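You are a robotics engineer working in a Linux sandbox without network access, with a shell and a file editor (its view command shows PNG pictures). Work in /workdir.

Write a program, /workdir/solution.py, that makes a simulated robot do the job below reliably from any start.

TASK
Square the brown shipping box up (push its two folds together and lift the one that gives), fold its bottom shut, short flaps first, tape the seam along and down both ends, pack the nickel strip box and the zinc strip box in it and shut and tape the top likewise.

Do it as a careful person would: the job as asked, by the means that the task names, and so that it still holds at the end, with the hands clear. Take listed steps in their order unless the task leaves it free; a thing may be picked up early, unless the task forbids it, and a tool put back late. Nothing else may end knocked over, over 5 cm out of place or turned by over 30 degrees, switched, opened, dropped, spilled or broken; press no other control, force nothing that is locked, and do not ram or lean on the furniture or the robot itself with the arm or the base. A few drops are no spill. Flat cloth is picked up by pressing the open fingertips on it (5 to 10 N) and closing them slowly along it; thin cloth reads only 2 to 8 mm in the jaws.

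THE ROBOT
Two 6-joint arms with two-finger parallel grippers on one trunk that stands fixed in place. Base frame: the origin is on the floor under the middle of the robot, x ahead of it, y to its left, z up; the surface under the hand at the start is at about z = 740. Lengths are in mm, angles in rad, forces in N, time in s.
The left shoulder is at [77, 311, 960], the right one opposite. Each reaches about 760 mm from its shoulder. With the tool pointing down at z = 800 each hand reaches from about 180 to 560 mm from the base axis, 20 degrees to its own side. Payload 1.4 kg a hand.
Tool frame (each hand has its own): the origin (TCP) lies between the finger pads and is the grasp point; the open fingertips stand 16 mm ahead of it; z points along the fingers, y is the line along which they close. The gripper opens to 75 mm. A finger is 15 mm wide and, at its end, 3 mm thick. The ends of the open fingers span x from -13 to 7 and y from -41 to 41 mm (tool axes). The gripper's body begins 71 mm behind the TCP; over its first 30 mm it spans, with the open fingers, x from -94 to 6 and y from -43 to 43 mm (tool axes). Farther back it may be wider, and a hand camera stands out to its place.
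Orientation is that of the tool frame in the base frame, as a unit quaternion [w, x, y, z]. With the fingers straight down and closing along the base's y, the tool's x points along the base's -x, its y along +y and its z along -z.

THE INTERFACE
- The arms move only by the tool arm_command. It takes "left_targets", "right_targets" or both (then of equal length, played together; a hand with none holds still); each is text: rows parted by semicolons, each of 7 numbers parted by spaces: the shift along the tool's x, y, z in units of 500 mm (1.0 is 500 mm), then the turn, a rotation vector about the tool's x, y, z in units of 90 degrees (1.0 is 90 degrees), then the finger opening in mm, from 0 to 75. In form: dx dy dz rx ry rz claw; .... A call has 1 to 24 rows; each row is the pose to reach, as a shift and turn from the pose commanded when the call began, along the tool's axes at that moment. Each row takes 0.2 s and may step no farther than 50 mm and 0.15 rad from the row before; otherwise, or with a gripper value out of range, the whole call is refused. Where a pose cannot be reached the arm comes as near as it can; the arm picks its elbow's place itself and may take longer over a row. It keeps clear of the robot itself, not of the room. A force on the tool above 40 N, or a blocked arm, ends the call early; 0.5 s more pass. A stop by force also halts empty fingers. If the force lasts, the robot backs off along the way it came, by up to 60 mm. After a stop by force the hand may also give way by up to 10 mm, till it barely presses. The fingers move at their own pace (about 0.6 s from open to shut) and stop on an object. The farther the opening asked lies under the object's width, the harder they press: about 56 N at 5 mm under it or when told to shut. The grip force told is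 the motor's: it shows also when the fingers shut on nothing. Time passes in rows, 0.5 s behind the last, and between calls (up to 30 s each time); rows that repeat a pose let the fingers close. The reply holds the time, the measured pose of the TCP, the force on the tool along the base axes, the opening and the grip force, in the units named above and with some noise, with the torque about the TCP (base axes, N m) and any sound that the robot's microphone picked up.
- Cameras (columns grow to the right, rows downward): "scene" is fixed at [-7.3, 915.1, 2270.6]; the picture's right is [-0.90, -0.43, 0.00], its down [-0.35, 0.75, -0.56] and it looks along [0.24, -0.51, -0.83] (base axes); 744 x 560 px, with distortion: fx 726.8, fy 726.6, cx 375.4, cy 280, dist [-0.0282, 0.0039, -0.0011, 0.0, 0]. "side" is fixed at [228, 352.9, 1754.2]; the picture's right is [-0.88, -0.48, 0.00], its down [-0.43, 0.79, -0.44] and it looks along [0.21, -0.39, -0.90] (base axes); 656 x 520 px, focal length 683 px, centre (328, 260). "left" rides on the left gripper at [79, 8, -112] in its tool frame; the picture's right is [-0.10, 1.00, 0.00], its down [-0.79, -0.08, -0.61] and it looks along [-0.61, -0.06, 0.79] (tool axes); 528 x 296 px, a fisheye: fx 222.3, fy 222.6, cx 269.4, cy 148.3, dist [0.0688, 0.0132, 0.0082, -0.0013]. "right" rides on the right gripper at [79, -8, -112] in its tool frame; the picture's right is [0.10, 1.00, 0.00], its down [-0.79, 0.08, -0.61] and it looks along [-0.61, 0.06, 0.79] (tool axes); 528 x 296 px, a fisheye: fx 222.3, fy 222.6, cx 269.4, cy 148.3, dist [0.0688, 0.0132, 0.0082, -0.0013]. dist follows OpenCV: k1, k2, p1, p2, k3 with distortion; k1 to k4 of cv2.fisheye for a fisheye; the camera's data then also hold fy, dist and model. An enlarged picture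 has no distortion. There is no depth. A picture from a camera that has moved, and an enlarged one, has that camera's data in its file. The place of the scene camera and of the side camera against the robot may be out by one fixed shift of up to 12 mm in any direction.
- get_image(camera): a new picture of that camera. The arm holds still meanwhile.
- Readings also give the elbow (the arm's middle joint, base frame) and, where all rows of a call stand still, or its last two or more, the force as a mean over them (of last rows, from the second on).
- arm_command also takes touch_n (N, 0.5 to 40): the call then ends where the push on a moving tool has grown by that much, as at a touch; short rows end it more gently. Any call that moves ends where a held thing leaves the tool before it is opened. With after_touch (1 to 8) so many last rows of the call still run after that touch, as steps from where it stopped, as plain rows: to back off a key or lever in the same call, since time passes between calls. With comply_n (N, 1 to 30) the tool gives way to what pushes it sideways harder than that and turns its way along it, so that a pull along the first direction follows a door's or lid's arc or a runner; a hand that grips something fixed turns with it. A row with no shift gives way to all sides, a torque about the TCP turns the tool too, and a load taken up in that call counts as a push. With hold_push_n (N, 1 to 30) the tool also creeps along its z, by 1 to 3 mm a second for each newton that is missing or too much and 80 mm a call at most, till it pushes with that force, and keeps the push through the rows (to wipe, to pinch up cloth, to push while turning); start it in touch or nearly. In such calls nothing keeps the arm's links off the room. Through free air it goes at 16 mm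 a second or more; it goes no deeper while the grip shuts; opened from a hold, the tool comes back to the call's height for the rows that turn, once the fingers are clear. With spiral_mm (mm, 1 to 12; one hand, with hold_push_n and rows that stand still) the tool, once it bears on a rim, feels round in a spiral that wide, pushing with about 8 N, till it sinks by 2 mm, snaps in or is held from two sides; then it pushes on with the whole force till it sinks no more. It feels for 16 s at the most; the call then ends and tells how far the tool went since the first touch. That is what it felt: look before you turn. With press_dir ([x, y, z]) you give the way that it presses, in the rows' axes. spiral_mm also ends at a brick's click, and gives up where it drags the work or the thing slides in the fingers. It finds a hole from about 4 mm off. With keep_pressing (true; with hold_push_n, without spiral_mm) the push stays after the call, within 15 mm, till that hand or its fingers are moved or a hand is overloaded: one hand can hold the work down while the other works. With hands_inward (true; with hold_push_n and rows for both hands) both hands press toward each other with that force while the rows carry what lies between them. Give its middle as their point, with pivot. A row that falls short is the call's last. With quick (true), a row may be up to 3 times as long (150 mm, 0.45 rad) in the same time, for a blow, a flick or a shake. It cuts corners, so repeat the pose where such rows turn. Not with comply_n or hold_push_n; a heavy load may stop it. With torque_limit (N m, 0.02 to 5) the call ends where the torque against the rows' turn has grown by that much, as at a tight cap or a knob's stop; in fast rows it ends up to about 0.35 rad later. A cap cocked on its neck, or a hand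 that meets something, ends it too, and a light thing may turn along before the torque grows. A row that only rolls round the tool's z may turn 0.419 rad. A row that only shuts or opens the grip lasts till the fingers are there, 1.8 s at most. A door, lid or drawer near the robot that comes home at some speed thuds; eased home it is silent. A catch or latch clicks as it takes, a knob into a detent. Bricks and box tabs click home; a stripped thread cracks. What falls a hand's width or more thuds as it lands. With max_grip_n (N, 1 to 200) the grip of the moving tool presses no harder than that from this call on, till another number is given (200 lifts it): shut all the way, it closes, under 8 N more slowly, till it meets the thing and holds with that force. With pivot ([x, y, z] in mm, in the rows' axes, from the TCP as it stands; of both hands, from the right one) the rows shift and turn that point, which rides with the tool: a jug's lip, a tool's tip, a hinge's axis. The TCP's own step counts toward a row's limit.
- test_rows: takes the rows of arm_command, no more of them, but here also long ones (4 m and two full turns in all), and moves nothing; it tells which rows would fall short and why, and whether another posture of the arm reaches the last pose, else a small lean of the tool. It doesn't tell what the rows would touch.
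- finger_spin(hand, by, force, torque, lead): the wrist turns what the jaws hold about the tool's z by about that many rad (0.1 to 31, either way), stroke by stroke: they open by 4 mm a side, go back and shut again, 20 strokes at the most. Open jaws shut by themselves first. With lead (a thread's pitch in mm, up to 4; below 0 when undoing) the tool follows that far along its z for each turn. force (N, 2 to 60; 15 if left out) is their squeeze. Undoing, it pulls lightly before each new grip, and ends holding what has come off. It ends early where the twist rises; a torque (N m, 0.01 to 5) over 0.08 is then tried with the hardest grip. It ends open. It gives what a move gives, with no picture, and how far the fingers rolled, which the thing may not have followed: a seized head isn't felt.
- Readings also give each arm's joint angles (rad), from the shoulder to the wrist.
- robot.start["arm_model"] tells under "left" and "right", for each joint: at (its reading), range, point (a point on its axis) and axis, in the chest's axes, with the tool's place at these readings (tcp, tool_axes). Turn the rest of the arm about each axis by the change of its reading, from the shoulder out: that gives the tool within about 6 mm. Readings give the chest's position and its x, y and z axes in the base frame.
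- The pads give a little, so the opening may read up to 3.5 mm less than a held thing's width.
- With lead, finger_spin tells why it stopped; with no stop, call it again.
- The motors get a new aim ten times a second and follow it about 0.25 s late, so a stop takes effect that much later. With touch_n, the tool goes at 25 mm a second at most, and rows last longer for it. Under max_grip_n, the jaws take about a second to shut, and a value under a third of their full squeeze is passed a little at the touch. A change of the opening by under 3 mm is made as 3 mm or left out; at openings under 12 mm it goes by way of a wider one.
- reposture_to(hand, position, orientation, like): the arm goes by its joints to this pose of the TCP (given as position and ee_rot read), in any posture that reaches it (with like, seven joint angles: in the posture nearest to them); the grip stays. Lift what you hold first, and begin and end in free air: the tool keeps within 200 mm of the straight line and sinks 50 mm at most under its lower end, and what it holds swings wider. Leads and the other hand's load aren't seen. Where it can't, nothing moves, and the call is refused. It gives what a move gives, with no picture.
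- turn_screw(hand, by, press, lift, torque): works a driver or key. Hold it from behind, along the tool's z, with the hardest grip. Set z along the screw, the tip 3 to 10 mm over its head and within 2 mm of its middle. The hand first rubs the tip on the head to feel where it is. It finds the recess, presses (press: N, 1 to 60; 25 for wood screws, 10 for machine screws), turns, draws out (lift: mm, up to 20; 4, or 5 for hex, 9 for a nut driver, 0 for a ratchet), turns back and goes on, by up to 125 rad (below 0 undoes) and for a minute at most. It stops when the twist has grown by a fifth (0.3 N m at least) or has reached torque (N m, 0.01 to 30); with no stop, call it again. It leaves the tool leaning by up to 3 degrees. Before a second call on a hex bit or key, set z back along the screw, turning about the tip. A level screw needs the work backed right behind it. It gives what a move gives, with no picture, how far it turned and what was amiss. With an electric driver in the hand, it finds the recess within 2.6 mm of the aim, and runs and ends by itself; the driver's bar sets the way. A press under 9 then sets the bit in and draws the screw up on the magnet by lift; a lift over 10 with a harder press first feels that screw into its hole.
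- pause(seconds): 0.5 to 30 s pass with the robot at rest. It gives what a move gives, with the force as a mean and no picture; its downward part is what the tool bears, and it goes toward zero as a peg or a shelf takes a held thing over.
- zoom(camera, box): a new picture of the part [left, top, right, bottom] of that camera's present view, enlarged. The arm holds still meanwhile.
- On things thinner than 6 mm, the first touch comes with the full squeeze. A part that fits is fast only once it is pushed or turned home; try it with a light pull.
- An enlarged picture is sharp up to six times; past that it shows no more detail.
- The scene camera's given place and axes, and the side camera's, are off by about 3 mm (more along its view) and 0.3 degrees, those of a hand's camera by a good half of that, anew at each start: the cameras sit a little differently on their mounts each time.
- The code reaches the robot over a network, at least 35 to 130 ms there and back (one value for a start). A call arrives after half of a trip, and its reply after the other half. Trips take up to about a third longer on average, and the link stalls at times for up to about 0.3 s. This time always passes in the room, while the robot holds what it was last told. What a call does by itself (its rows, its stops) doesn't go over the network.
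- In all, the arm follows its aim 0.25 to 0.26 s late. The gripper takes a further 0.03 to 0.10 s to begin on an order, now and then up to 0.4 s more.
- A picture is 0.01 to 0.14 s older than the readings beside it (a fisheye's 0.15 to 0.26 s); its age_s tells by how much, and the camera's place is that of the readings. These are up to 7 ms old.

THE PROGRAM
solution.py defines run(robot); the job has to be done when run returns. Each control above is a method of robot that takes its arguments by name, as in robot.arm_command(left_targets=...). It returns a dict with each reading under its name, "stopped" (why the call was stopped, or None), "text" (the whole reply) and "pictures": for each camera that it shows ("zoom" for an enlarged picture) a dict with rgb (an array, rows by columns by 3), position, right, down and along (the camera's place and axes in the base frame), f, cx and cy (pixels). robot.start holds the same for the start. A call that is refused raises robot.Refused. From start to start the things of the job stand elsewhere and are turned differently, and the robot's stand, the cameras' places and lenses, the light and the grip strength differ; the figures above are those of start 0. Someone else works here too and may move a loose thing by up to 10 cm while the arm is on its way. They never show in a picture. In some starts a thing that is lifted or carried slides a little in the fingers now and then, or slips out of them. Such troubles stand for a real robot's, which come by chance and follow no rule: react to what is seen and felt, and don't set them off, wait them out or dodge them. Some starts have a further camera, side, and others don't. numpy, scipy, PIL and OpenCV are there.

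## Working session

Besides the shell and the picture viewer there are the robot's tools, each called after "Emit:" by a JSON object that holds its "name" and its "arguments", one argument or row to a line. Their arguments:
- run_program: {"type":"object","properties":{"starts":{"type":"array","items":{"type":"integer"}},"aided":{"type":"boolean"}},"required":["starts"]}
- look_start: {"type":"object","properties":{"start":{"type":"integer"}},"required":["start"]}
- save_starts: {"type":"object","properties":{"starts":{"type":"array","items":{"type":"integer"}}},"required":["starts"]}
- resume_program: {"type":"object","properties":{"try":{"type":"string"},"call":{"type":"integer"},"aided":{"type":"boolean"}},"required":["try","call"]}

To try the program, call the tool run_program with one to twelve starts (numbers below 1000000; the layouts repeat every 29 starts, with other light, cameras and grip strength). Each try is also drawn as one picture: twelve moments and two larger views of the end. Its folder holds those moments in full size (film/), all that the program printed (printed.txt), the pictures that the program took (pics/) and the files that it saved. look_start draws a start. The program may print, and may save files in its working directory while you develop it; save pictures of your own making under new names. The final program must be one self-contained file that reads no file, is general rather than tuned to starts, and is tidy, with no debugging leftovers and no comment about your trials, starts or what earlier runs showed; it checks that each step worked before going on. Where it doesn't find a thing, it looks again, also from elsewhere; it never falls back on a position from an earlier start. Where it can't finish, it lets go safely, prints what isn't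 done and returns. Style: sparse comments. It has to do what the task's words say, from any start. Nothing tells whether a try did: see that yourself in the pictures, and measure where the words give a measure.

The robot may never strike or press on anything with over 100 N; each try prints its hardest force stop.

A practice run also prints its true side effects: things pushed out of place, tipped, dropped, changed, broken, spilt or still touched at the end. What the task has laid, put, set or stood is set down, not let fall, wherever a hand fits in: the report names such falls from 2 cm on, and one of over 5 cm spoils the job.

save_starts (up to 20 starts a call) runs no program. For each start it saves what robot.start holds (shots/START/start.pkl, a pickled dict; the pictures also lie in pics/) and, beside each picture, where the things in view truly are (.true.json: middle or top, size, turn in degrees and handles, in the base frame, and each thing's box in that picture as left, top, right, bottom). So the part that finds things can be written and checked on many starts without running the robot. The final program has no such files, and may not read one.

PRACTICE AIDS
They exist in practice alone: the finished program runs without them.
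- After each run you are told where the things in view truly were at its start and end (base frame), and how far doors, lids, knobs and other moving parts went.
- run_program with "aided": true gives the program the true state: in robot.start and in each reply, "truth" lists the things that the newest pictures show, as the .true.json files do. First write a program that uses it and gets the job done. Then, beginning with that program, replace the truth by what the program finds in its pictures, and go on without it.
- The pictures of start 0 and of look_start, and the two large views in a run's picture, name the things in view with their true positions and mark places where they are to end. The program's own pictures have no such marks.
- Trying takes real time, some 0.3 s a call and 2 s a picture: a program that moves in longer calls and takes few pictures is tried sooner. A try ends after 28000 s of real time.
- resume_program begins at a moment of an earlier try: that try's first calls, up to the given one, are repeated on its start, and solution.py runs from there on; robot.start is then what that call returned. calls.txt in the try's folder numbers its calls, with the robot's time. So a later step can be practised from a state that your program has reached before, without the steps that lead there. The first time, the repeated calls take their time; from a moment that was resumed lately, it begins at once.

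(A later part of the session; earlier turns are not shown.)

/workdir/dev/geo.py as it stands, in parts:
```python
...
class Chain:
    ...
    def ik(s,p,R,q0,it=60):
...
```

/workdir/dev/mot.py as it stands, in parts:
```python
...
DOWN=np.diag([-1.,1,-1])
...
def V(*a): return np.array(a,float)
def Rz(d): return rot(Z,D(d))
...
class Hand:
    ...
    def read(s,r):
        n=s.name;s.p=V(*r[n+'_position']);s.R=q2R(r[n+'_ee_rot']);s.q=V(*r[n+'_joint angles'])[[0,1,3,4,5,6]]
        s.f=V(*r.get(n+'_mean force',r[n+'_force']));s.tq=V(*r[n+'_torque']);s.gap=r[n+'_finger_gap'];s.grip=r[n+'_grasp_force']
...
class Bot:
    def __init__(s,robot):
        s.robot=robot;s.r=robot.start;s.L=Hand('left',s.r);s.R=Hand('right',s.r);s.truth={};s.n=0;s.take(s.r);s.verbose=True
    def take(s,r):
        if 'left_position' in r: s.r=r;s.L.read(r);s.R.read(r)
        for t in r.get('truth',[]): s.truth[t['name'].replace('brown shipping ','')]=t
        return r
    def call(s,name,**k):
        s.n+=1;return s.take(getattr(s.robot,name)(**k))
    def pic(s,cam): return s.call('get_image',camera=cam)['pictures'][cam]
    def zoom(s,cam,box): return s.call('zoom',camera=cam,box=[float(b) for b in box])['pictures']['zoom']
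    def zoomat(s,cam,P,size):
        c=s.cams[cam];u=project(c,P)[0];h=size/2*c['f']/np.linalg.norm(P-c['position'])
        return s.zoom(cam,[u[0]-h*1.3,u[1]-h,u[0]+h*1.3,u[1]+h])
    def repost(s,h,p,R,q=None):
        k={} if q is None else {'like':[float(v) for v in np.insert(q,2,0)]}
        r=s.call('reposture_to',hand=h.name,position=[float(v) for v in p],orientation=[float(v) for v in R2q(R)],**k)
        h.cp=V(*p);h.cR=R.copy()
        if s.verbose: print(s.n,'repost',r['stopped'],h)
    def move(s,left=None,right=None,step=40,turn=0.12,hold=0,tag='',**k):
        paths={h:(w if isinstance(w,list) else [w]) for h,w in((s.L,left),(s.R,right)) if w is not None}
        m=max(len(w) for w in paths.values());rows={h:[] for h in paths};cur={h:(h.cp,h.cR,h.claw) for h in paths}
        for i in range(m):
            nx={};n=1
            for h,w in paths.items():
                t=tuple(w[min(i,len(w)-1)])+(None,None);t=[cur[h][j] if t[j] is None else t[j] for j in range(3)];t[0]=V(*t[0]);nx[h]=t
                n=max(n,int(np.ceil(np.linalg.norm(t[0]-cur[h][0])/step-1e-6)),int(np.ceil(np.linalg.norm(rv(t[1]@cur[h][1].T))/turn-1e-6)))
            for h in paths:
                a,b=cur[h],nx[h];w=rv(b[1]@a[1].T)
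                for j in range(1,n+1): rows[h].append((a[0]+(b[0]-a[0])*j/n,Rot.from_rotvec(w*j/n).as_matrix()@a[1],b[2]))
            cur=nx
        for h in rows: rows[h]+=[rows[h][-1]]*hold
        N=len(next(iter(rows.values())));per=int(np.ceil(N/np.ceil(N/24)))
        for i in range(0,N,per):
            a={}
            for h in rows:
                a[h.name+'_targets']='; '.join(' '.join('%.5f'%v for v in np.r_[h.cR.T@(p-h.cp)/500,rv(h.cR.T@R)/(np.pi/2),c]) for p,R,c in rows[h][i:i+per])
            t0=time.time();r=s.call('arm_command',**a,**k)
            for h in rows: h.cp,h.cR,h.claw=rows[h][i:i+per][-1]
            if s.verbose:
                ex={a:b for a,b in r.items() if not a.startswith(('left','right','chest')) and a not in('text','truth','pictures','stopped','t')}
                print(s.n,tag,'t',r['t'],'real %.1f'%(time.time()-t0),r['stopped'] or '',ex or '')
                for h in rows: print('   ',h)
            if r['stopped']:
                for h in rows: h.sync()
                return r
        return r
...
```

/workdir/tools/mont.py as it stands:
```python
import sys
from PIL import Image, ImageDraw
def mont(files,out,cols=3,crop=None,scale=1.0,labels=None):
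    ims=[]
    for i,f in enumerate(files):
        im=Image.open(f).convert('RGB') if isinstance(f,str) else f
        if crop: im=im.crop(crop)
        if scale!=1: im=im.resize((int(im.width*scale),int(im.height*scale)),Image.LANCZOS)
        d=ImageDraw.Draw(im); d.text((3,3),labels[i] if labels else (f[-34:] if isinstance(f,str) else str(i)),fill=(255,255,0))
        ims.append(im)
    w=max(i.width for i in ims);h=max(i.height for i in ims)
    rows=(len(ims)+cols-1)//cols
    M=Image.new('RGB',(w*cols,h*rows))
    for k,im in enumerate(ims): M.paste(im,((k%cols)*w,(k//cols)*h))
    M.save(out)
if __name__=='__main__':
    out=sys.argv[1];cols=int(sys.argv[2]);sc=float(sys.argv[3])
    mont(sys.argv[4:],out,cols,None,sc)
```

View /workdir/view/b.png

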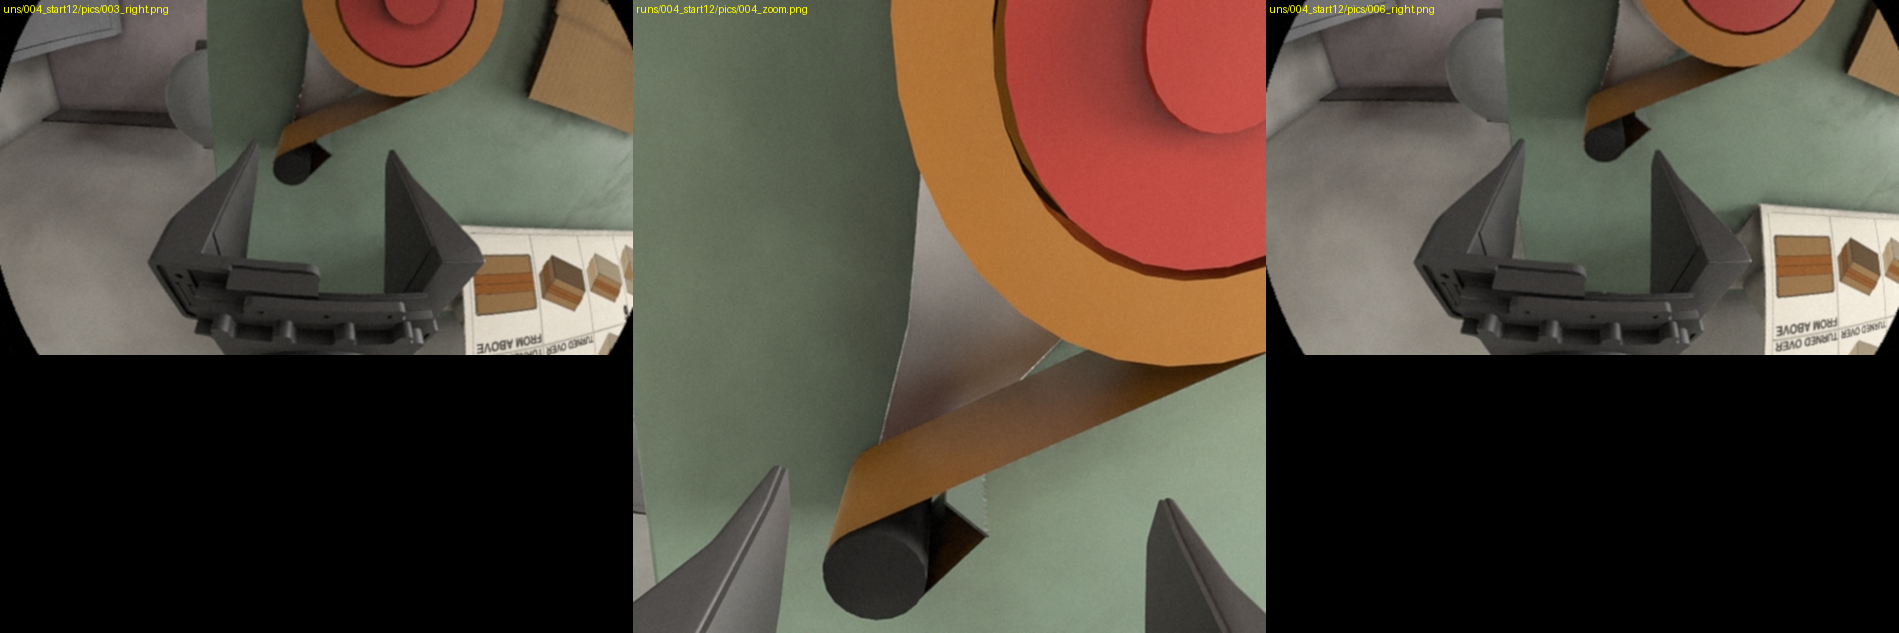

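View /workdir/runs/004_start12/film.png

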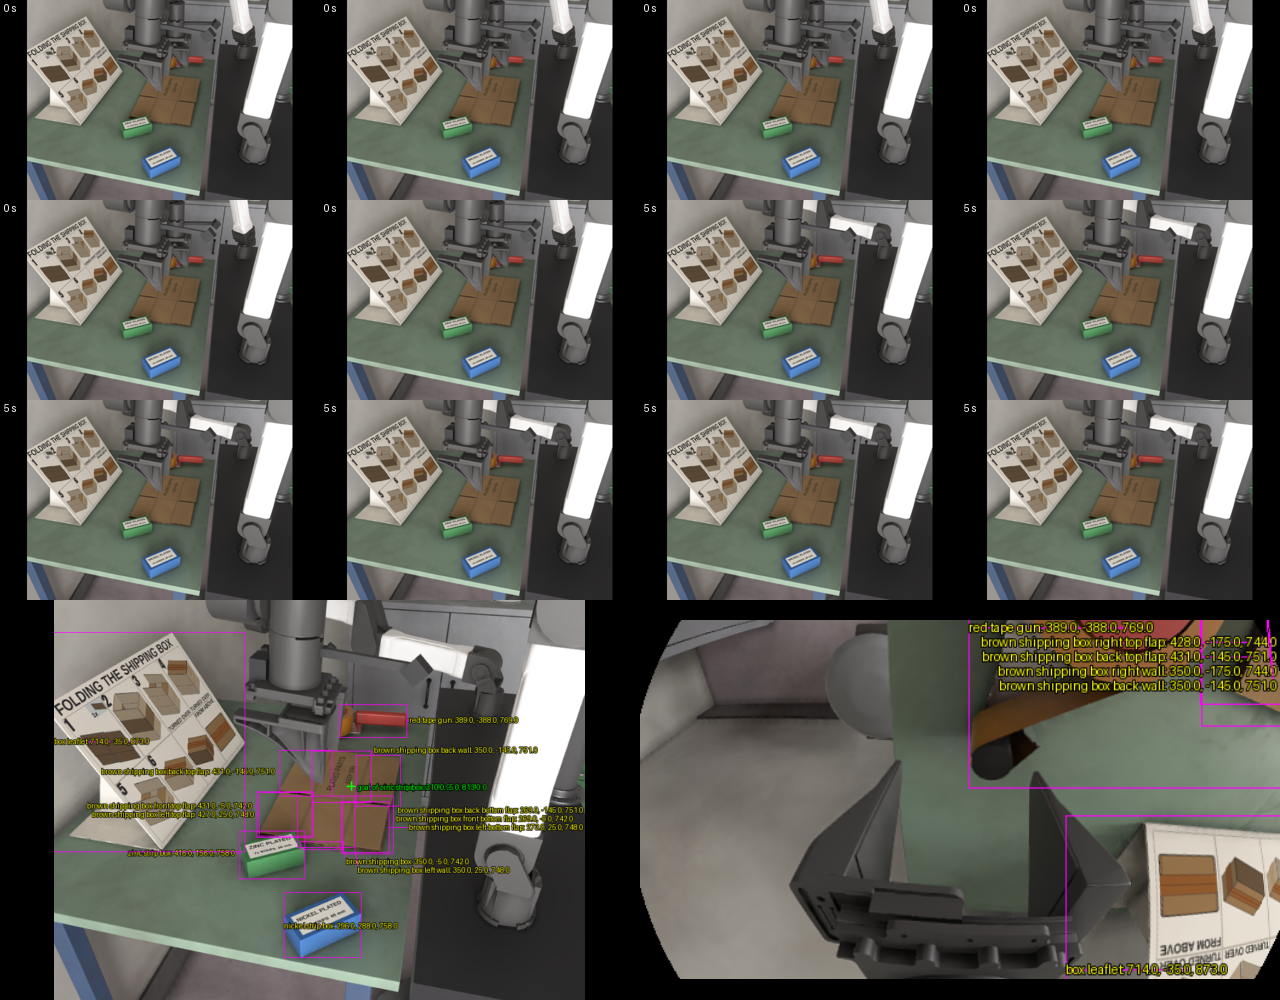

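```bash
cd /workdir; python3 - <<'E'
s=open('dev/mot.py').read()
s=s.replace("""        return s.zoom(cam,[u[0]-h*1.3,u[1]-h,u[0]+h*1.3,u[1]+h])""","""        H,W=c['rgb'].shape[:2];h=min(h,H/2);w=min(h*W/H,W/2);u=np.clip(u,[w,h],[W-w,H-h])
        return s.zoom(cam,[max(0,u[0]-w),max(0,u[1]-h),min(W,u[0]+w),min(H,u[1]+h)])""")
s=s.replace("""    def pic(s,cam): return s.call('get_image',camera=cam)['pictures'][cam]""","""    def pic(s,cam):
        s.cams[cam]=s.call('get_image',camera=cam)['pictures'][cam];return s.cams[cam]""")
s=s.replace("s.n=0;s.take(s.r);","s.n=0;s.take(s.r);s.cams=dict(s.r.get('pictures',{}));")
s=s.replace("""        for h in rows: rows[h]+=[rows[h][-1]]*hold
""","""        for h in rows:
            q=h.q
            for p,R,c in rows[h]:
                q,e,a=h.chain.ik(p,R,q)
                if e>2 or a>.02: print('   UNREACHABLE',h.name,p,'%.0f %.2f'%(e,a),q);break
            rows[h]+=[rows[h][-1]]*hold
""")
open('dev/mot.py','w').write(s)
E
cat > solution.py <<'E'
import sys;sys.path.insert(0,'/workdir/dev')
from mot import *
def run(robot):
    b=Bot(robot);L,R=b.L,b.R
    g=b.truth['red tape gun'];c=V(*g['centre']);Rg=Rz(g['yaw'])
    b.repost(L,V(250,450,950),DOWN)
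    b.repost(R,V(350,-400,950),DOWN)
    for off,z,yaw in (((130,-30),830,0),((130,-30),830,60),((150,0),830,90),((150,-60),830,-60),((-60,-30),850,0)):
        p=c+Rg@V(*off,0);p[2]=z
        b.move(right=(p,Rz(yaw)@DOWN))
        im=b.pic('right')
        b.zoomat('right',c+Rg@V(125,-40,0),110)
    b.move(right=(V(350,-400,950),DOWN))
    b.move(right=(V(350,-200,950),DOWN))
    b.move(right=(V(350,-100,950),DOWN))
    b.move(right=(V(350,-100,850),DOWN))
    b.move(right=(V(350,-100,850),DOWN),hold=3)
    b.move(right=(V(350,-100,950),DOWN))
    b.move(right=(V(350,-100,950),DOWN),hold=3)
    b.move(right=(V(350,-100,900),DOWN,0),hold=3)
    b.move(right=(V(350,-100,800),DOWN,0),hold=3)
    r=b.move(right=(V(350,-100,730),DOWN,0),touch_n=6,step=10)
    print(r['text'])
    b.move(right=(None,None,0),hold=3)
    b.move(right=(R.cp+Z*50,None,0),hold=3)
    b.move(right=(R.cp-Z*50,None,0),hold=3)
    r=b.move(right=(None,None,0),hold=10,hold_push_n=10)
    print(r['text'])
    b.move(right=(R.cp+Z*50,None,0),hold=3)
    r=b.move(right=(V(350,-400,850),None,0),hold=3)
    r=b.move(right=(V(650,-500,850),None,0),hold=3)
    print(r['text'])
    r=b.move(right=(V(350,-400,850),None,0),hold=3)
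E
cat > tools/pr.sh <<'E'
#!/bin/bash
# print the last run's output
d=$(ls -d /workdir/runs/*/ | sort -V | tail -1); echo $d; cut -c1-${2:-230} $d/printed.txt | tail -${1:-200}
E
chmod +x tools/pr.sh
```

```text
(no output)
```

Emit:
{"name": "run_program", "arguments": {
  "starts": [4],
  "aided": true
}}

```text
start 4: the program ran to its end; ended at 48 s after 35 calls; force stops 0; side effects: none; picture: runs/005_start4/film.png
truly, at the start (base frame, mm): brown shipping box middle [284.0, -54.0, 742.0], turned -93.0 degrees; nickel strip box middle [266.0, 150.0, 758.0], turned -128.0 degrees; brown shipping box inside top [245.0, -52.0, 813.0], turned -93.0 degrees; zinc strip box middle [485.0, 115.0, 758.0], turned 0.0 degrees; brown shipping box left wall middle [286.0, -24.0, 748.0], turned to 2.0 degrees (shut 90.0, open 0.0); brown shipping box left bottom flap middle [208.0, -20.0, 748.0], turned to 0.0 degrees (shut 90.0, open 0.0); brown shipping box front bottom flap middle [203.0, -50.0, 742.0], turned to 0.0 degrees (shut 90.0, open 0.0); brown shipping box back wall middle [277.0, -194.0, 751.0], turned to 178.0 degrees (shut 90.0, open 0.0); brown shipping box back bottom flap middle [196.0, -190.0, 751.0], turned to 0.0 degrees (shut 90.0, open 0.0); brown shipping box left top flap middle [363.0, -28.0, 748.0], turned to 0.0 degrees (shut 90.0, open 0.0); brown shipping box front top flap middle [365.0, -58.0, 742.0], turned to 0.0 degrees (shut 90.0, open 0.0); brown shipping box back top flap middle [358.0, -198.0, 751.0], turned to 0.0 degrees (shut 90.0, open 0.0); brown shipping box right wall middle [276.0, -224.0, 744.0], turned to 2.0 degrees (shut 90.0, open 0.0); brown shipping box right bottom flap middle [198.0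, -220.0, 744.0], turned to -0.0 degrees (shut 90.0, open 0.0); brown shipping box right top flap middle [353.0, -228.0, 744.0], turned to -0.0 degrees (shut 90.0, open 0.0); red tape gun middle [322.0, -404.0, 769.0], turned 9.0 degrees
truly, at the end (base frame, mm): brown shipping box middle [283.0, -58.0, 742.0], turned -93.0 degrees; nickel strip box middle [266.0, 150.0, 758.0], turned -128.0 degrees; brown shipping box inside top [244.0, -55.0, 813.0], turned -93.0 degrees; zinc strip box middle [485.0, 115.0, 758.0], turned 0.0 degrees; brown shipping box right bottom flap middle [196.0, -223.0, 744.0], turned to -0.0 degrees (shut 90.0, open 0.0); brown shipping box right wall middle [273.0, -228.0, 744.0], turned to 2.0 degrees (shut 90.0, open 0.0); red tape gun middle [318.0, -463.0, 769.0], turned 7.0 degrees; brown shipping box back bottom flap middle [194.0, -193.0, 751.0], turned to 0.0 degrees (shut 90.0, open 0.0); brown shipping box back wall middle [275.0, -197.0, 751.0], turned to 178.0 degrees (shut 90.0, open 0.0); brown shipping box back top flap middle [356.0, -202.0, 750.0], turned to 0.5 degrees (shut 90.0, open 0.0); brown shipping box front bottom flap middle [202.0, -53.0, 742.0], turned to 0.0 degrees (shut 90.0, open 0.0); brown shipping box front top flap middle [364.0, -62.0, 742.0], turned to 0.0 degrees (shut 90.0, open 0.0); brown shipping box left bottom flap middle [208.0, -23.0, 748.0], turned to 0.0 degrees (shut 90.0, open 0.0); brown shipping box left wall middle [285.0, -28.0, 748.0], turned to 2.0 degrees (shut 90.0, open 0.0); brown shipping box left top flap middle [362.0, -32.0, 748.0], turned to 0.4 degrees (shut 90.0, open 0.0)
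truly, parts that move: brown shipping box left wall turns from 90 (shut) to 0 (open) degrees: 2 at the start, 2 to 2 on the way, 2 at the end; brown shipping box left bottom flap turns from 90 (shut) to 0 (open) degrees: 0 at the start, 0 to 0 on the way, 0 at the end; brown shipping box front bottom flap turns from 90 (shut) to 0 (open) degrees: 0 at the start, 0 to 0 on the way, 0 at the end; brown shipping box back wall turns from 90 (shut) to 0 (open) degrees: 178 at the start, 178 to 178 on the way, 178 at the end; brown shipping box back bottom flap turns from 90 (shut) to 0 (open) degrees: 0 at the start, 0 to 0 on the way, 0 at the end; brown shipping box left top flap turns from 90 (shut) to 0 (open) degrees: 0 at the start, 0 to 0.4 on the way, 0.4 at the end; brown shipping box front top flap turns from 90 (shut) to 0 (open) degrees: 0 at the start, 0 to 0 on the way, 0 at the end; brown shipping box back top flap turns from 90 (shut) to 0 (open) degrees: 0 at the start, 0 to 0.6 on the way, 0.5 at the end
t_torque: [0.01, 0.02, -0.01]
left_finger_gap: 75.0
left_grasp_force: 0.0
left_joint angles: [-0.569, 0.047, 0.0, 1.909, 1.201, 1.574, -0.559]
left_elbow: [86.9, 317.1, 1224.1]
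right_position: [356.7, -93.1, 761.3]
right_ee_rot: [0.004, -0.001, 1.0, 0.011]
right_force: [-0.9, -1.5, 11.6]
right_mean force: [-0.69, -0.82, 6.37]
right_torque: [-0.06, -0.02, -0.06]
right_finger_gap: 0.0
right_grasp_force: 35.2
right_joint angles: [0.539, 0.726, 0.0, 1.751, 0.646, 1.557, 0.538]
right_elbow: [226.9, -199.9, 1157.0]
right joints allow a turn about the tool's z of: [1.571, -2.618]
chest position: [-0.1, -0.1, 960.1]
chest axes: [[1.0, 0.0, 0.0001], [0.0, 1.0, 0.0], [-0.0001, 0.0, 1.0]]
32  t 40.6 real 1.2  
    r p[349.3 -97.9 770. ] dp[ -4.2  -2.5 -49.5] dR[-0.7  1.1  0. ] f[ 0.2  0.2 -2.4] tq[ 0.02 -0.07  0.  ] gap0.0 g35.3 q[0.54 0.71 1.75 0.7  1.55 0.54]
33  t 43.4 real 1.2  
    r p[ 343.6 -395.6  809.8] dp[ -6.4   4.4 -40.2] dR[ 0.1  0.4 -0.8] f[-1.5  0.8 -1.6] tq[-0.04 -0.06 -0.05] gap0.0 g36.1 q[-0.29  0.47  1.96  0.72  1.55 -0.28]
   UNREACHABLE right [ 537.5 -462.5  850. ] 10 0.09 [-0.31  1.42  0.03  1.54  1.55 -0.31]
34  t 45.0 real 0.6  
    r p[ 535.6 -454.5  818.7] dp[-114.4   45.5  -31.3] dR[-1.3 -4.  -0.4] f[-2.4  1.2  0.4] tq[ 0.   -0.07 -0.04] gap0.0 g35.4 q[-0.29  1.35  0.29  1.44  1.55 -0.29]
t: 45.0
left_position: [249.9, 450.2, 947.9]
left_ee_rot: [-0.008, -0.006, 1.0, -0.003]
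left_force: [0.5, 0.1, 0.4]
left_torque: [0.03, 0.01, 0.03]
left_finger_gap: 75.0
left_grasp_force: 0.0
left_joint angles: [-0.569, 0.047, 0.0, 1.909, 1.201, 1.574, -0.559]
left_elbow: [86.9, 317.1, 1224.1]
right_position: [535.6, -454.5, 818.7]
right_ee_rot: [0.035, 0.001, 0.999, -0.002]
right_force: [-2.4, 1.2, 0.4]
right_torque: [0.0, -0.07, -0.04]
right_finger_gap: 0.0
right_grasp_force: 35.4
right_joint angles: [-0.293, 1.347, 0.0, 0.293, 1.435, 1.555, -0.291]
right_elbow: [326.1, -380.0, 1017.9]
right hand out of reach, approached as far as the arm can: row 5 (row 5: joint 4 at its end (1 is at the shoulder); short by 17.0 mm and 0.0 rad)
right joints allow a turn about the tool's z of: [0.698, 0.0]
chest position: [0.0, -0.1, 960.1]
chest axes: [[1.0, 0.0, 0.0], [0.0, 1.0, 0.0], [0.0, 0.0, 1.0]]
   UNREACHABLE right [ 612.5 -487.5  850. ] 78 0.12 [-0.31  1.26  0.43  1.34  1.55 -0.31]
35  t 47.9 real 1.3  
    r p[ 214.9 -354.9  815.9] dp[-135.1   45.1  -34.1] dR[0.5 1.6 0.1] f[ 2.5 -2.  -0.4] tq[0.03 0.1  0.02] gap0.0 g35.1 q[-0.28  0.03  2.52  0.63  1.55 -0.29]
```

```bash
cd /workdir; tools/pr.sh | grep -v "^left\|^chest\|^right_elbow"; d=$(ls -d runs/*/ | tail -1); python3 tools/mont.py view/b.png 4 0.9 $d/pics/0[0-9][0-9]_{right,zoom}.png
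```

```text
/workdir/runs/005_start4/
1 repost None l p[253.  449.8 948.9] dp[ 3.  -0.2 -1.1] dR[-0.1  0.6  2.3] f[3.6 2.1 1.3] tq[ 0.02  0.01 -0.04] gap75.0 g0.0 q[-0.57  0.05  1.9   1.2   1.57 -0.53]
2 repost None r p[ 348.  -398.1  959.4] dp[-2.   1.9  9.4] dR[-0.3 -0.5 -2.6] f[-0.3 -0.1  2.1] tq[-0.01  0.09 -0.05] gap75.0 g0.0 q[-0.29  0.28  1.59  1.26  1.57 -0.24]
3  t 4.3 real 0.5  
    r p[ 445.7 -418.4  835.6] dp[-9.4 -5.1  5.6] dR[0.2 1.3 0.3] f[-5.1  0.9  0. ] tq[-0.01  0.09  0.02] gap75.0 g0.0 q[-0.27  0.79  1.3   1.07  1.57 -0.27]
6  t 6.8 real 0.9  
    r p[ 445.7 -413.8  818. ] dp[ -9.4  -0.5 -12. ] dR[ 0.4  2.7 -2.5] f[ 5.4 -1.5 -1.1] tq[-0.02  0.11 -0.05] gap75.0 g0.1 q[-0.18  0.73  1.48  0.98  1.57 -1.19]
9  t 8.5 real 0.6  
    r p[ 461.6 -382.7  818.9] dp[ -8.6  -2.2 -11.1] dR[ 0.2  2.8 -2.3] f[ 5.5 -0.7 -0.5] tq[ 0.02  0.08 -0.01] gap75.0 g0.2 q[-0.1   0.69  1.55  0.95  1.57 -1.62]
12  t 13.7 real 1.6  
    r p[ 485.6 -441.9  837. ] dp[ 6.1 -2.1  7. ] dR[-0.9 -1.7  2.5] f[ 1.7 -0.5  0.7] tq[ 0.   -0.03  0.  ] gap75.0 g0.1 q[-0.38  0.9   1.09  1.12  1.57  0.62]
15  t 16.2 real 0.9  
    r p[ 265.2 -437.8  850.6] dp[-2.2  5.2  0.6] dR[ 0.8  2.4 -2.3] f[ 3.3 -0.6  0.6] tq[ 0.    0.05 -0.02] gap75.0 g0.1 q[-0.51  0.23  2.12  0.84  1.58 -0.47]
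18  t 17.7 real 0.5  
    r p[ 355.3 -406.8  954. ] dp[ 5.3 -6.8  4. ] dR[-1.1 -3.1  0.9] f[-4.2  0.5 -1.1] tq[-0.05 -0.11  0.06] gap75.0 g0.3 q[-0.3   0.27  1.61  1.2   1.57 -0.32]
19  t 19.2 real 0.5  
    r p[ 349.6 -200.5  950.8] dp[-0.4 -0.5  0.8] dR[ 0.8 -0.8  1.8] f[-3.7 -1.4 -2.2] tq[0.01 0.   0.07] gap75.0 g0.1 q[0.29 0.28 1.62 1.23 1.56 0.26]
20  t 20.4 real 0.7  
    r p[ 352.5 -100.5  953.4] dp[ 2.5 -0.5  3.4] dR[ 1.7 -1.5  1.4] f[-4.5 -2.2 -2.2] tq[ 0.03 -0.07  0.04] gap75.0 g0.2 q[0.53 0.43 1.4  1.27 1.56 0.51]
21  t 21.6 real 0.5  
    r p[ 343.2 -102.9  860.9] dp[-6.8 -2.9 10.9] dR[0.  1.5 0.5] f[ 0.  -0.5  1.1] tq[0.04 0.14 0.04] gap75.0 g0.0 q[0.54 0.52 1.65 0.99 1.56 0.53]
22  t 22.9 real 0.4  
    r p[348.5 -99.6 859.7] dp[-1.5  0.4  9.7] dR[0.8 0.2 0.5] f[ 0.4 -0.6  1.5] tq[0.   0.08 0.04] gap75.0 g0.1 q[0.54 0.52 1.65 0.97 1.56 0.53]
23  t 24.1 real 0.5  
    r p[357.9 -95.  936.6] dp[  7.9   5.  -13.4] dR[ 1.  -0.3  0.3] f[ 1.1 -0.2 -1.9] tq[ 0.06 -0.07  0.05] gap75.0 g0.0 q[0.54 0.49 1.39 1.25 1.56 0.53]
24  t 25.4 real 0.5  
    r p[351.9 -98.4 937.9] dp[  1.9   1.6 -12.1] dR[0.2 1.1 0.2] f[ 0.7 -0.4 -1.8] tq[ 0.1  -0.04  0.02] gap75.0 g0.0 q[0.54 0.49 1.39 1.28 1.56 0.53]
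25  t 27.0 real 0.8  
    r p[351.  -99.1 906.2] dp[1.  0.9 6.2] dR[0.5 0.6 0.2] f[1.3 0.8 1.3] tq[-0.03  0.08 -0.03] gap0.0 g35.3 q[0.53 0.49 1.51 1.15 1.56 0.53]
26  t 28.8 real 0.5  
    r p[352.9 -97.7 807.9] dp[2.9 2.3 7.9] dR[ 0.7  0.2 -0. ] f[0.2 0.1 1.5] tq[0.   0.06 0.  ] gap0.0 g35.6 q[0.54 0.62 1.71 0.8  1.56 0.53]
27  t 31.8 real 1.3 stopped in row 6 (right hand): the force on the tool changed by as much as was asked; the commanded pose now lies on the row's line, as far along as the tool got {'stopped in row 6 (right hand)': "the force on 
    r p[353.5 -95.4 769.5] dp[ 3.5  4.6 39.5] dR[1.  0.  0.2] f[-0.6 -0.3  3.9] tq[-0.01 -0.05  0.  ] gap0.0 g35.8 q[0.54 0.7  1.75 0.68 1.56 0.54]
t: 31.8
right_position: [353.5, -95.4, 769.5]
right_ee_rot: [0.0, -0.002, 1.0, 0.009]
right_force: [-0.6, -0.3, 3.9]
right_torque: [-0.01, -0.05, 0.0]
right_finger_gap: 0.0
right_grasp_force: 35.8
right_joint angles: [0.539, 0.703, 0.0, 1.752, 0.675, 1.557, 0.536]
right joints allow a turn about the tool's z of: [1.571, -2.618]
stopped in row 6 (right hand): the force on the tool changed by as much as was asked; the commanded pose now lies on the row's line, as far along as the tool got
28  t 33.2 real 1.1  
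    r p[353.4 -95.4 769.7] dp[-0.1  0.   0.2] dR[0. 0. 0.] f[ 0.  -0.2  2.6] tq[ 0.03 -0.05  0.01] gap0.0 g35.9 q[0.54 0.7  1.75 0.68 1.56 0.54]
29  t 34.7 real 0.7  
    r p[351.1 -96.9 806.8] dp[ -2.4  -1.5 -12.7] dR[-0.6  0.8  0. ] f[ 0.2 -0.2 -2.4] tq[ 0.04 -0.05 -0.01] gap0.0 g35.5 q[0.54 0.63 1.71 0.81 1.56 0.54]
30  t 36.3 real 0.6  
    r p[354.6 -95.3 776. ] dp[1.1 0.1 6.5] dR[ 0.1 -0.2 -0.1] f[0.1 0.  1.9] tq[-0.03  0.07  0.02] gap0.0 g35.4 q[0.54 0.69 1.75 0.69 1.56 0.54]
31  t 39.0 real 1.3  
    r p[356.7 -93.1 761.3] dp[ 3.2  2.3 -8.2] dR[ 0.2 -0.5 -0.1] f[-0.7 -0.8  6.4] tq[-0.06 -0.02 -0.06] gap0.0 g35.2 q[0.54 0.73 1.75 0.65 1.56 0.54]
t: 39.0
right_position: [356.7, -93.1, 761.3]
right_ee_rot: [0.004, -0.001, 1.0, 0.011]
right_force: [-0.9, -1.5, 11.6]
right_mean force: [-0.69, -0.82, 6.37]
right_torque: [-0.06, -0.02, -0.06]
right_finger_gap: 0.0
right_grasp_force: 35.2
right_joint angles: [0.539, 0.726, 0.0, 1.751, 0.646, 1.557, 0.538]
right joints allow a turn about the tool's z of: [1.571, -2.618]
32  t 40.6 real 1.2  
    r p[349.3 -97.9 770. ] dp[ -4.2  -2.5 -49.5] dR[-0.7  1.1  0. ] f[ 0.2  0.2 -2.4] tq[ 0.02 -0.07  0.  ] gap0.0 g35.3 q[0.54 0.71 1.75 0.7  1.55 0.54]
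33  t 43.4 real 1.2  
    r p[ 343.6 -395.6  809.8] dp[ -6.4   4.4 -40.2] dR[ 0.1  0.4 -0.8] f[-1.5  0.8 -1.6] tq[-0.04 -0.06 -0.05] gap0.0 g36.1 q[-0.29  0.47  1.96  0.72  1.55 -0.28]
   UNREACHABLE right [ 537.5 -462.5  850. ] 10 0.09 [-0.31  1.42  0.03  1.54  1.55 -0.31]
34  t 45.0 real 0.6  
    r p[ 535.6 -454.5  818.7] dp[-114.4   45.5  -31.3] dR[-1.3 -4.  -0.4] f[-2.4  1.2  0.4] tq[ 0.   -0.07 -0.04] gap0.0 g35.4 q[-0.29  1.35  0.29  1.44  1.55 -0.29]
t: 45.0
right_position: [535.6, -454.5, 818.7]
right_ee_rot: [0.035, 0.001, 0.999, -0.002]
right_force: [-2.4, 1.2, 0.4]
right_torque: [0.0, -0.07, -0.04]
right_finger_gap: 0.0
right_grasp_force: 35.4
right_joint angles: [-0.293, 1.347, 0.0, 0.293, 1.435, 1.555, -0.291]
right hand out of reach, approached as far as the arm can: row 5 (row 5: joint 4 at its end (1 is at the shoulder); short by 17.0 mm and 0.0 rad)
right joints allow a turn about the tool's z of: [0.698, 0.0]
   UNREACHABLE right [ 612.5 -487.5  850. ] 78 0.12 [-0.31  1.26  0.43  1.34  1.55 -0.31]
35  t 47.9 real 1.3  
    r p[ 214.9 -354.9  815.9] dp[-135.1   45.1  -34.1] dR[0.5 1.6 0.1] f[ 2.5 -2.  -0.4] tq[0.03 0.1  0.02] gap0.0 g35.1 q[-0.28  0.03  2.52  0.63  1.55 -0.29]
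```

View /workdir/view/b.png

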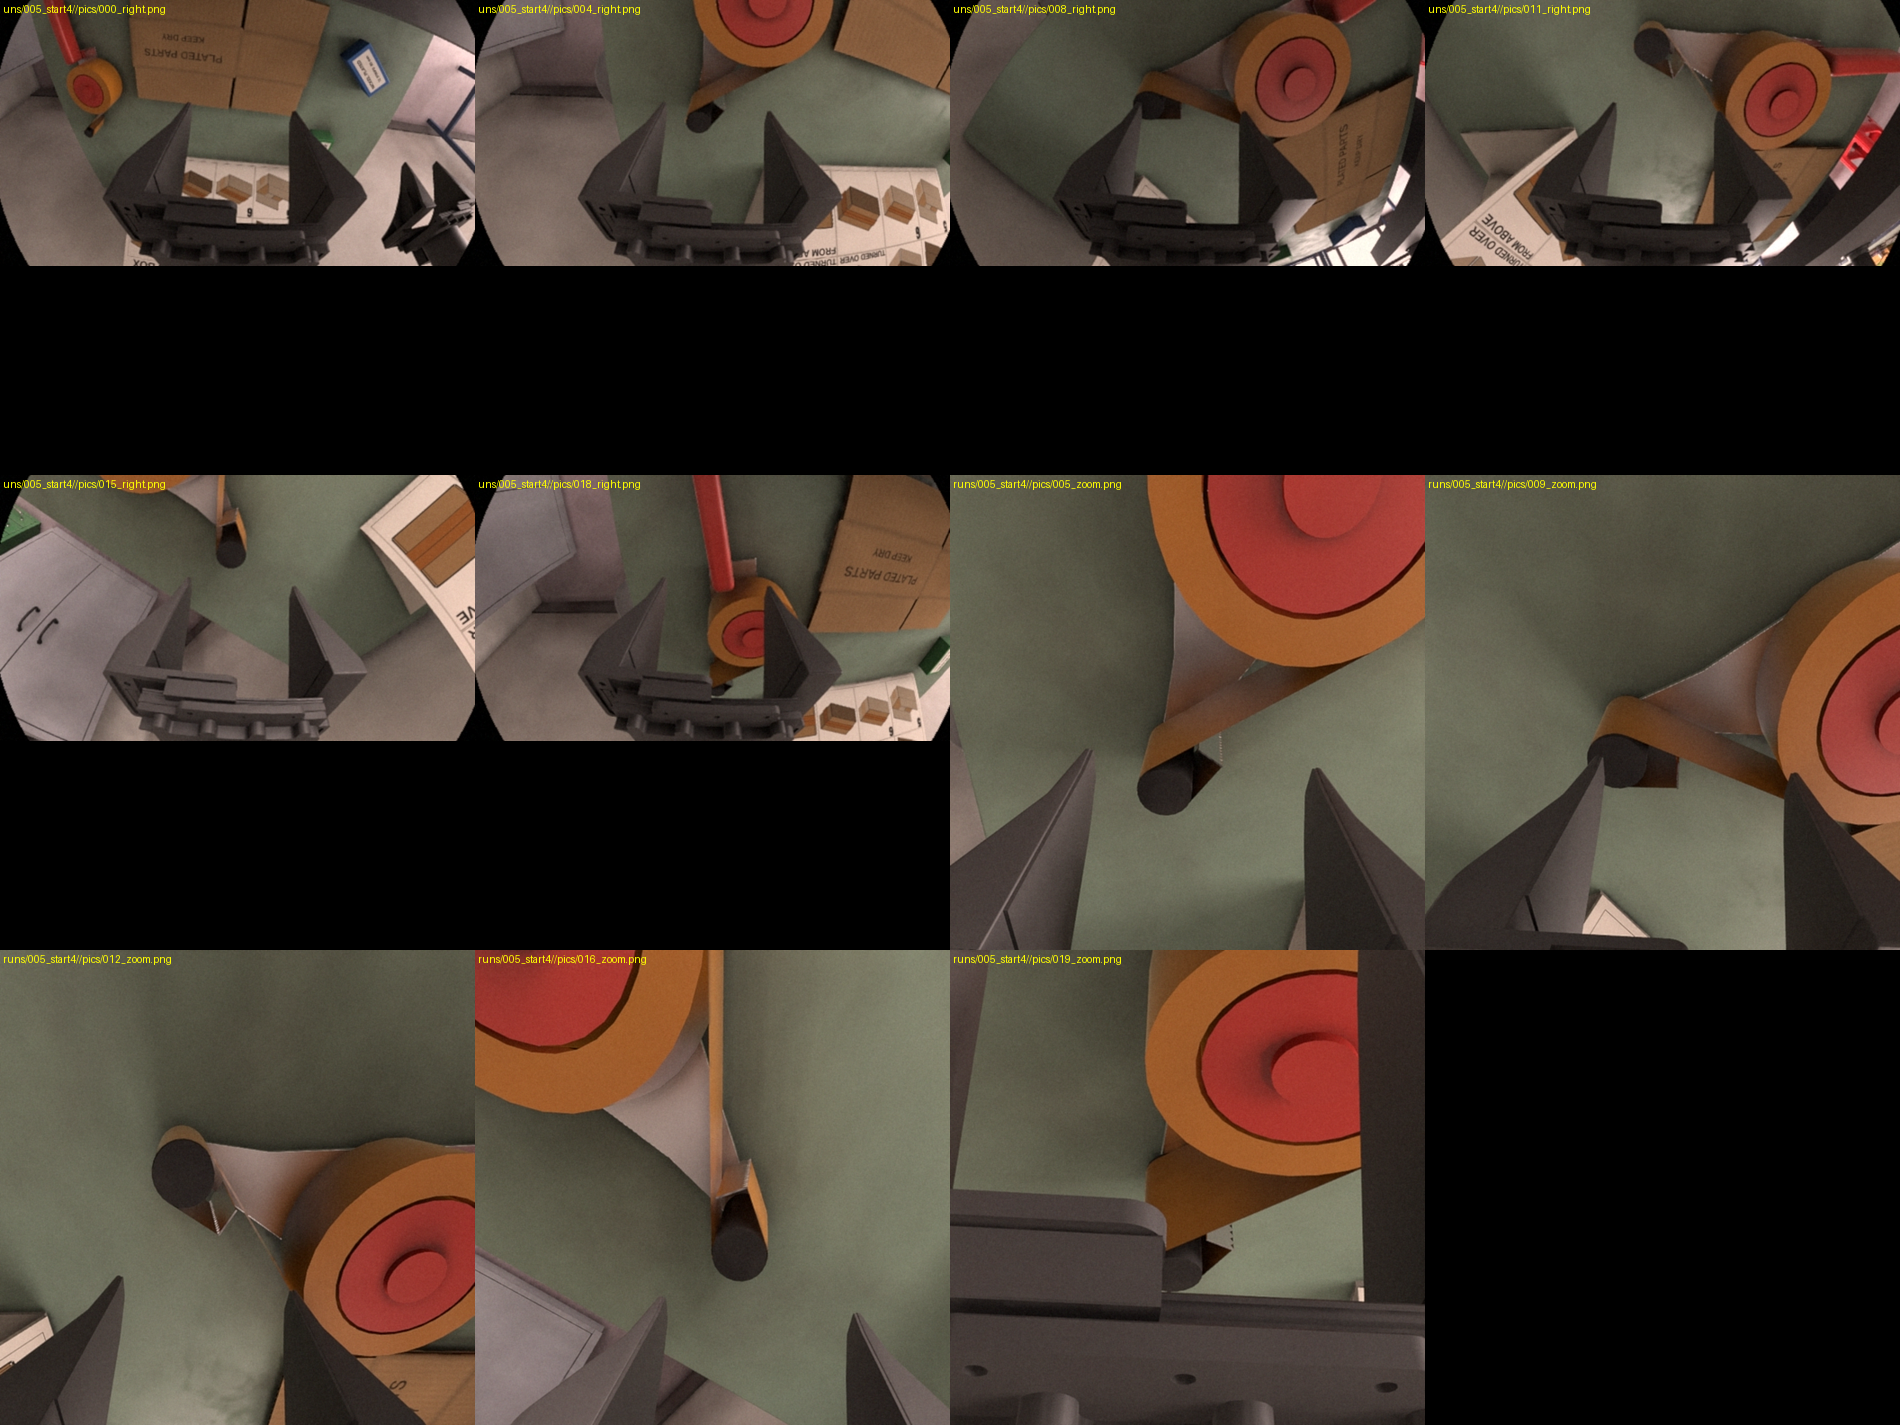

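```bash
cd /workdir; cat > solution.py <<'E'
import sys;sys.path.insert(0,'/workdir/dev')
from mot import *
def run(robot):
    b=Bot(robot);L,R=b.L,b.R;b.verbose=False
    rng=np.random.default_rng(0);log=[]
    b.repost(L,V(250,450,950),DOWN)
    b.repost(R,V(250,-450,950),DOWN)
    b.pic('side');b.pic('scene')
    for h,sg in((R,-1),(L,1)):
        for i in range(26):
            while True:
                p=V(rng.uniform(260,400),sg*rng.uniform(-20,300),rng.uniform(870,980))
                Rr=Rot.from_rotvec(rng.uniform(-.45,.45,3)*[1,1,0]).as_matrix()@Rz(rng.uniform(-60,60))@DOWN
                if i%2: p=h.cp+rng.uniform(-15,15,3);Rr=Rot.from_rotvec(rng.uniform(-.08,.08,3)).as_matrix()@h.cR
                q,e,a=h.chain.ik(p,Rr,h.q)
                if e<.5 and a<.005 and np.minimum(q-h.chain.lo,h.chain.hi-q).min()>.15:break
            q0=h.q.copy()
            b.move(**{h.name:(p,Rr)},step=30,turn=.1)
            e=dict(h=h.name,q0=q0,qc=q,cp=p,cR=Rr,a=b.r)
            b.move(**{h.name:(p,Rr)},hold=2);e['b']=b.r
            e['c']=b.call('pause',seconds=1.0)
            if i%2==0:
                e['pic']=b.pic(h.name)
            log.append(e)
        b.move(**{h.name:(V(250,sg*450,950),DOWN)})
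    pickle.dump((log,b.cams,b.truth),open('log.pkl','wb'))
E
```

```text
(no output)
```

Emit:
{"name": "run_program", "arguments": {
  "starts": [12],
  "aided": true
}}

```text
start 12: the program ran to its end; ended at 259 s after 188 calls; force stops 0; side effects: none; picture: runs/006_start12/film.png
truly, at the start (base frame, mm): brown shipping box middle [350.0, -5.0, 742.0], turned -90.0 degrees; nickel strip box middle [296.0, 288.0, 758.0], turned -137.0 degrees; brown shipping box inside top [310.0, -5.0, 813.0], turned -90.0 degrees; zinc strip box middle [416.0, 156.0, 758.0], turned -145.0 degrees; brown shipping box left bottom flap middle [273.0, 25.0, 748.0], turned to 0.0 degrees (shut 90.0, open 0.0); brown shipping box front bottom flap middle [269.0, -5.0, 742.0], turned to 0.0 degrees (shut 90.0, open 0.0); brown shipping box left wall middle [350.0, 25.0, 748.0], turned to 2.0 degrees (shut 90.0, open 0.0); brown shipping box back bottom flap middle [269.0, -145.0, 751.0], turned to 0.0 degrees (shut 90.0, open 0.0); brown shipping box back wall middle [350.0, -145.0, 751.0], turned to 178.0 degrees (shut 90.0, open 0.0); brown shipping box left top flap middle [427.0, 25.0, 748.0], turned to 0.0 degrees (shut 90.0, open 0.0); brown shipping box front top flap middle [431.0, -5.0, 742.0], turned to 0.0 degrees (shut 90.0, open 0.0); brown shipping box back top flap middle [431.0, -145.0, 751.0], turned to 0.0 degrees (shut 90.0, open 0.0); red tape gun middle [389.0, -388.0, 769.0], turned 5.0 degrees; box leaflet middle [714.0, -35.0, 873.0], turned -90.0 degrees
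truly, at the end (base frame, mm): nickel strip box middle [296.0, 288.0, 758.0], turned -137.0 degrees; brown shipping box inside top [310.0, -5.0, 813.0], turned -90.0 degrees; zinc strip box middle [416.0, 156.0, 758.0], turned -145.0 degrees; red tape gun middle [389.0, -388.0, 769.0], turned 5.0 degrees; brown shipping box right bottom flap middle [273.0, -175.0, 744.0], turned to -0.0 degrees (shut 90.0, open 0.0); brown shipping box right wall middle [350.0, -175.0, 744.0], turned to 2.0 degrees (shut 90.0, open 0.0); brown shipping box back bottom flap middle [269.0, -145.0, 751.0], turned to 0.0 degrees (shut 90.0, open 0.0); brown shipping box back wall middle [350.0, -145.0, 751.0], turned to 178.0 degrees (shut 90.0, open 0.0); brown shipping box back top flap middle [431.0, -145.0, 751.0], turned to 0.0 degrees (shut 90.0, open 0.0)
truly, parts that move: brown shipping box left bottom flap turns from 90 (shut) to 0 (open) degrees: 0 at the start, 0 to 0 on the way, 0 at the end; brown shipping box front bottom flap turns from 90 (shut) to 0 (open) degrees: 0 at the start, 0 to 0 on the way, 0 at the end; brown shipping box left wall turns from 90 (shut) to 0 (open) degrees: 2 at the start, 2 to 2 on the way, 2 at the end; brown shipping box back bottom flap turns from 90 (shut) to 0 (open) degrees: 0 at the start, 0 to 0 on the way, 0 at the end; brown shipping box back wall turns from 90 (shut) to 0 (open) degrees: 178 at the start, 178 to 178 on the way, 178 at the end; brown shipping box left top flap turns from 90 (shut) to 0 (open) degrees: 0 at the start, 0 to 0 on the way, 0 at the end; brown shipping box front top flap turns from 90 (shut) to 0 (open) degrees: 0 at the start, 0 to 0 on the way, 0 at the end; brown shipping box back top flap turns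 from 90 (shut) to 0 (open) degrees: 0 at the start, 0 to 0 on the way, 0 at the end
```

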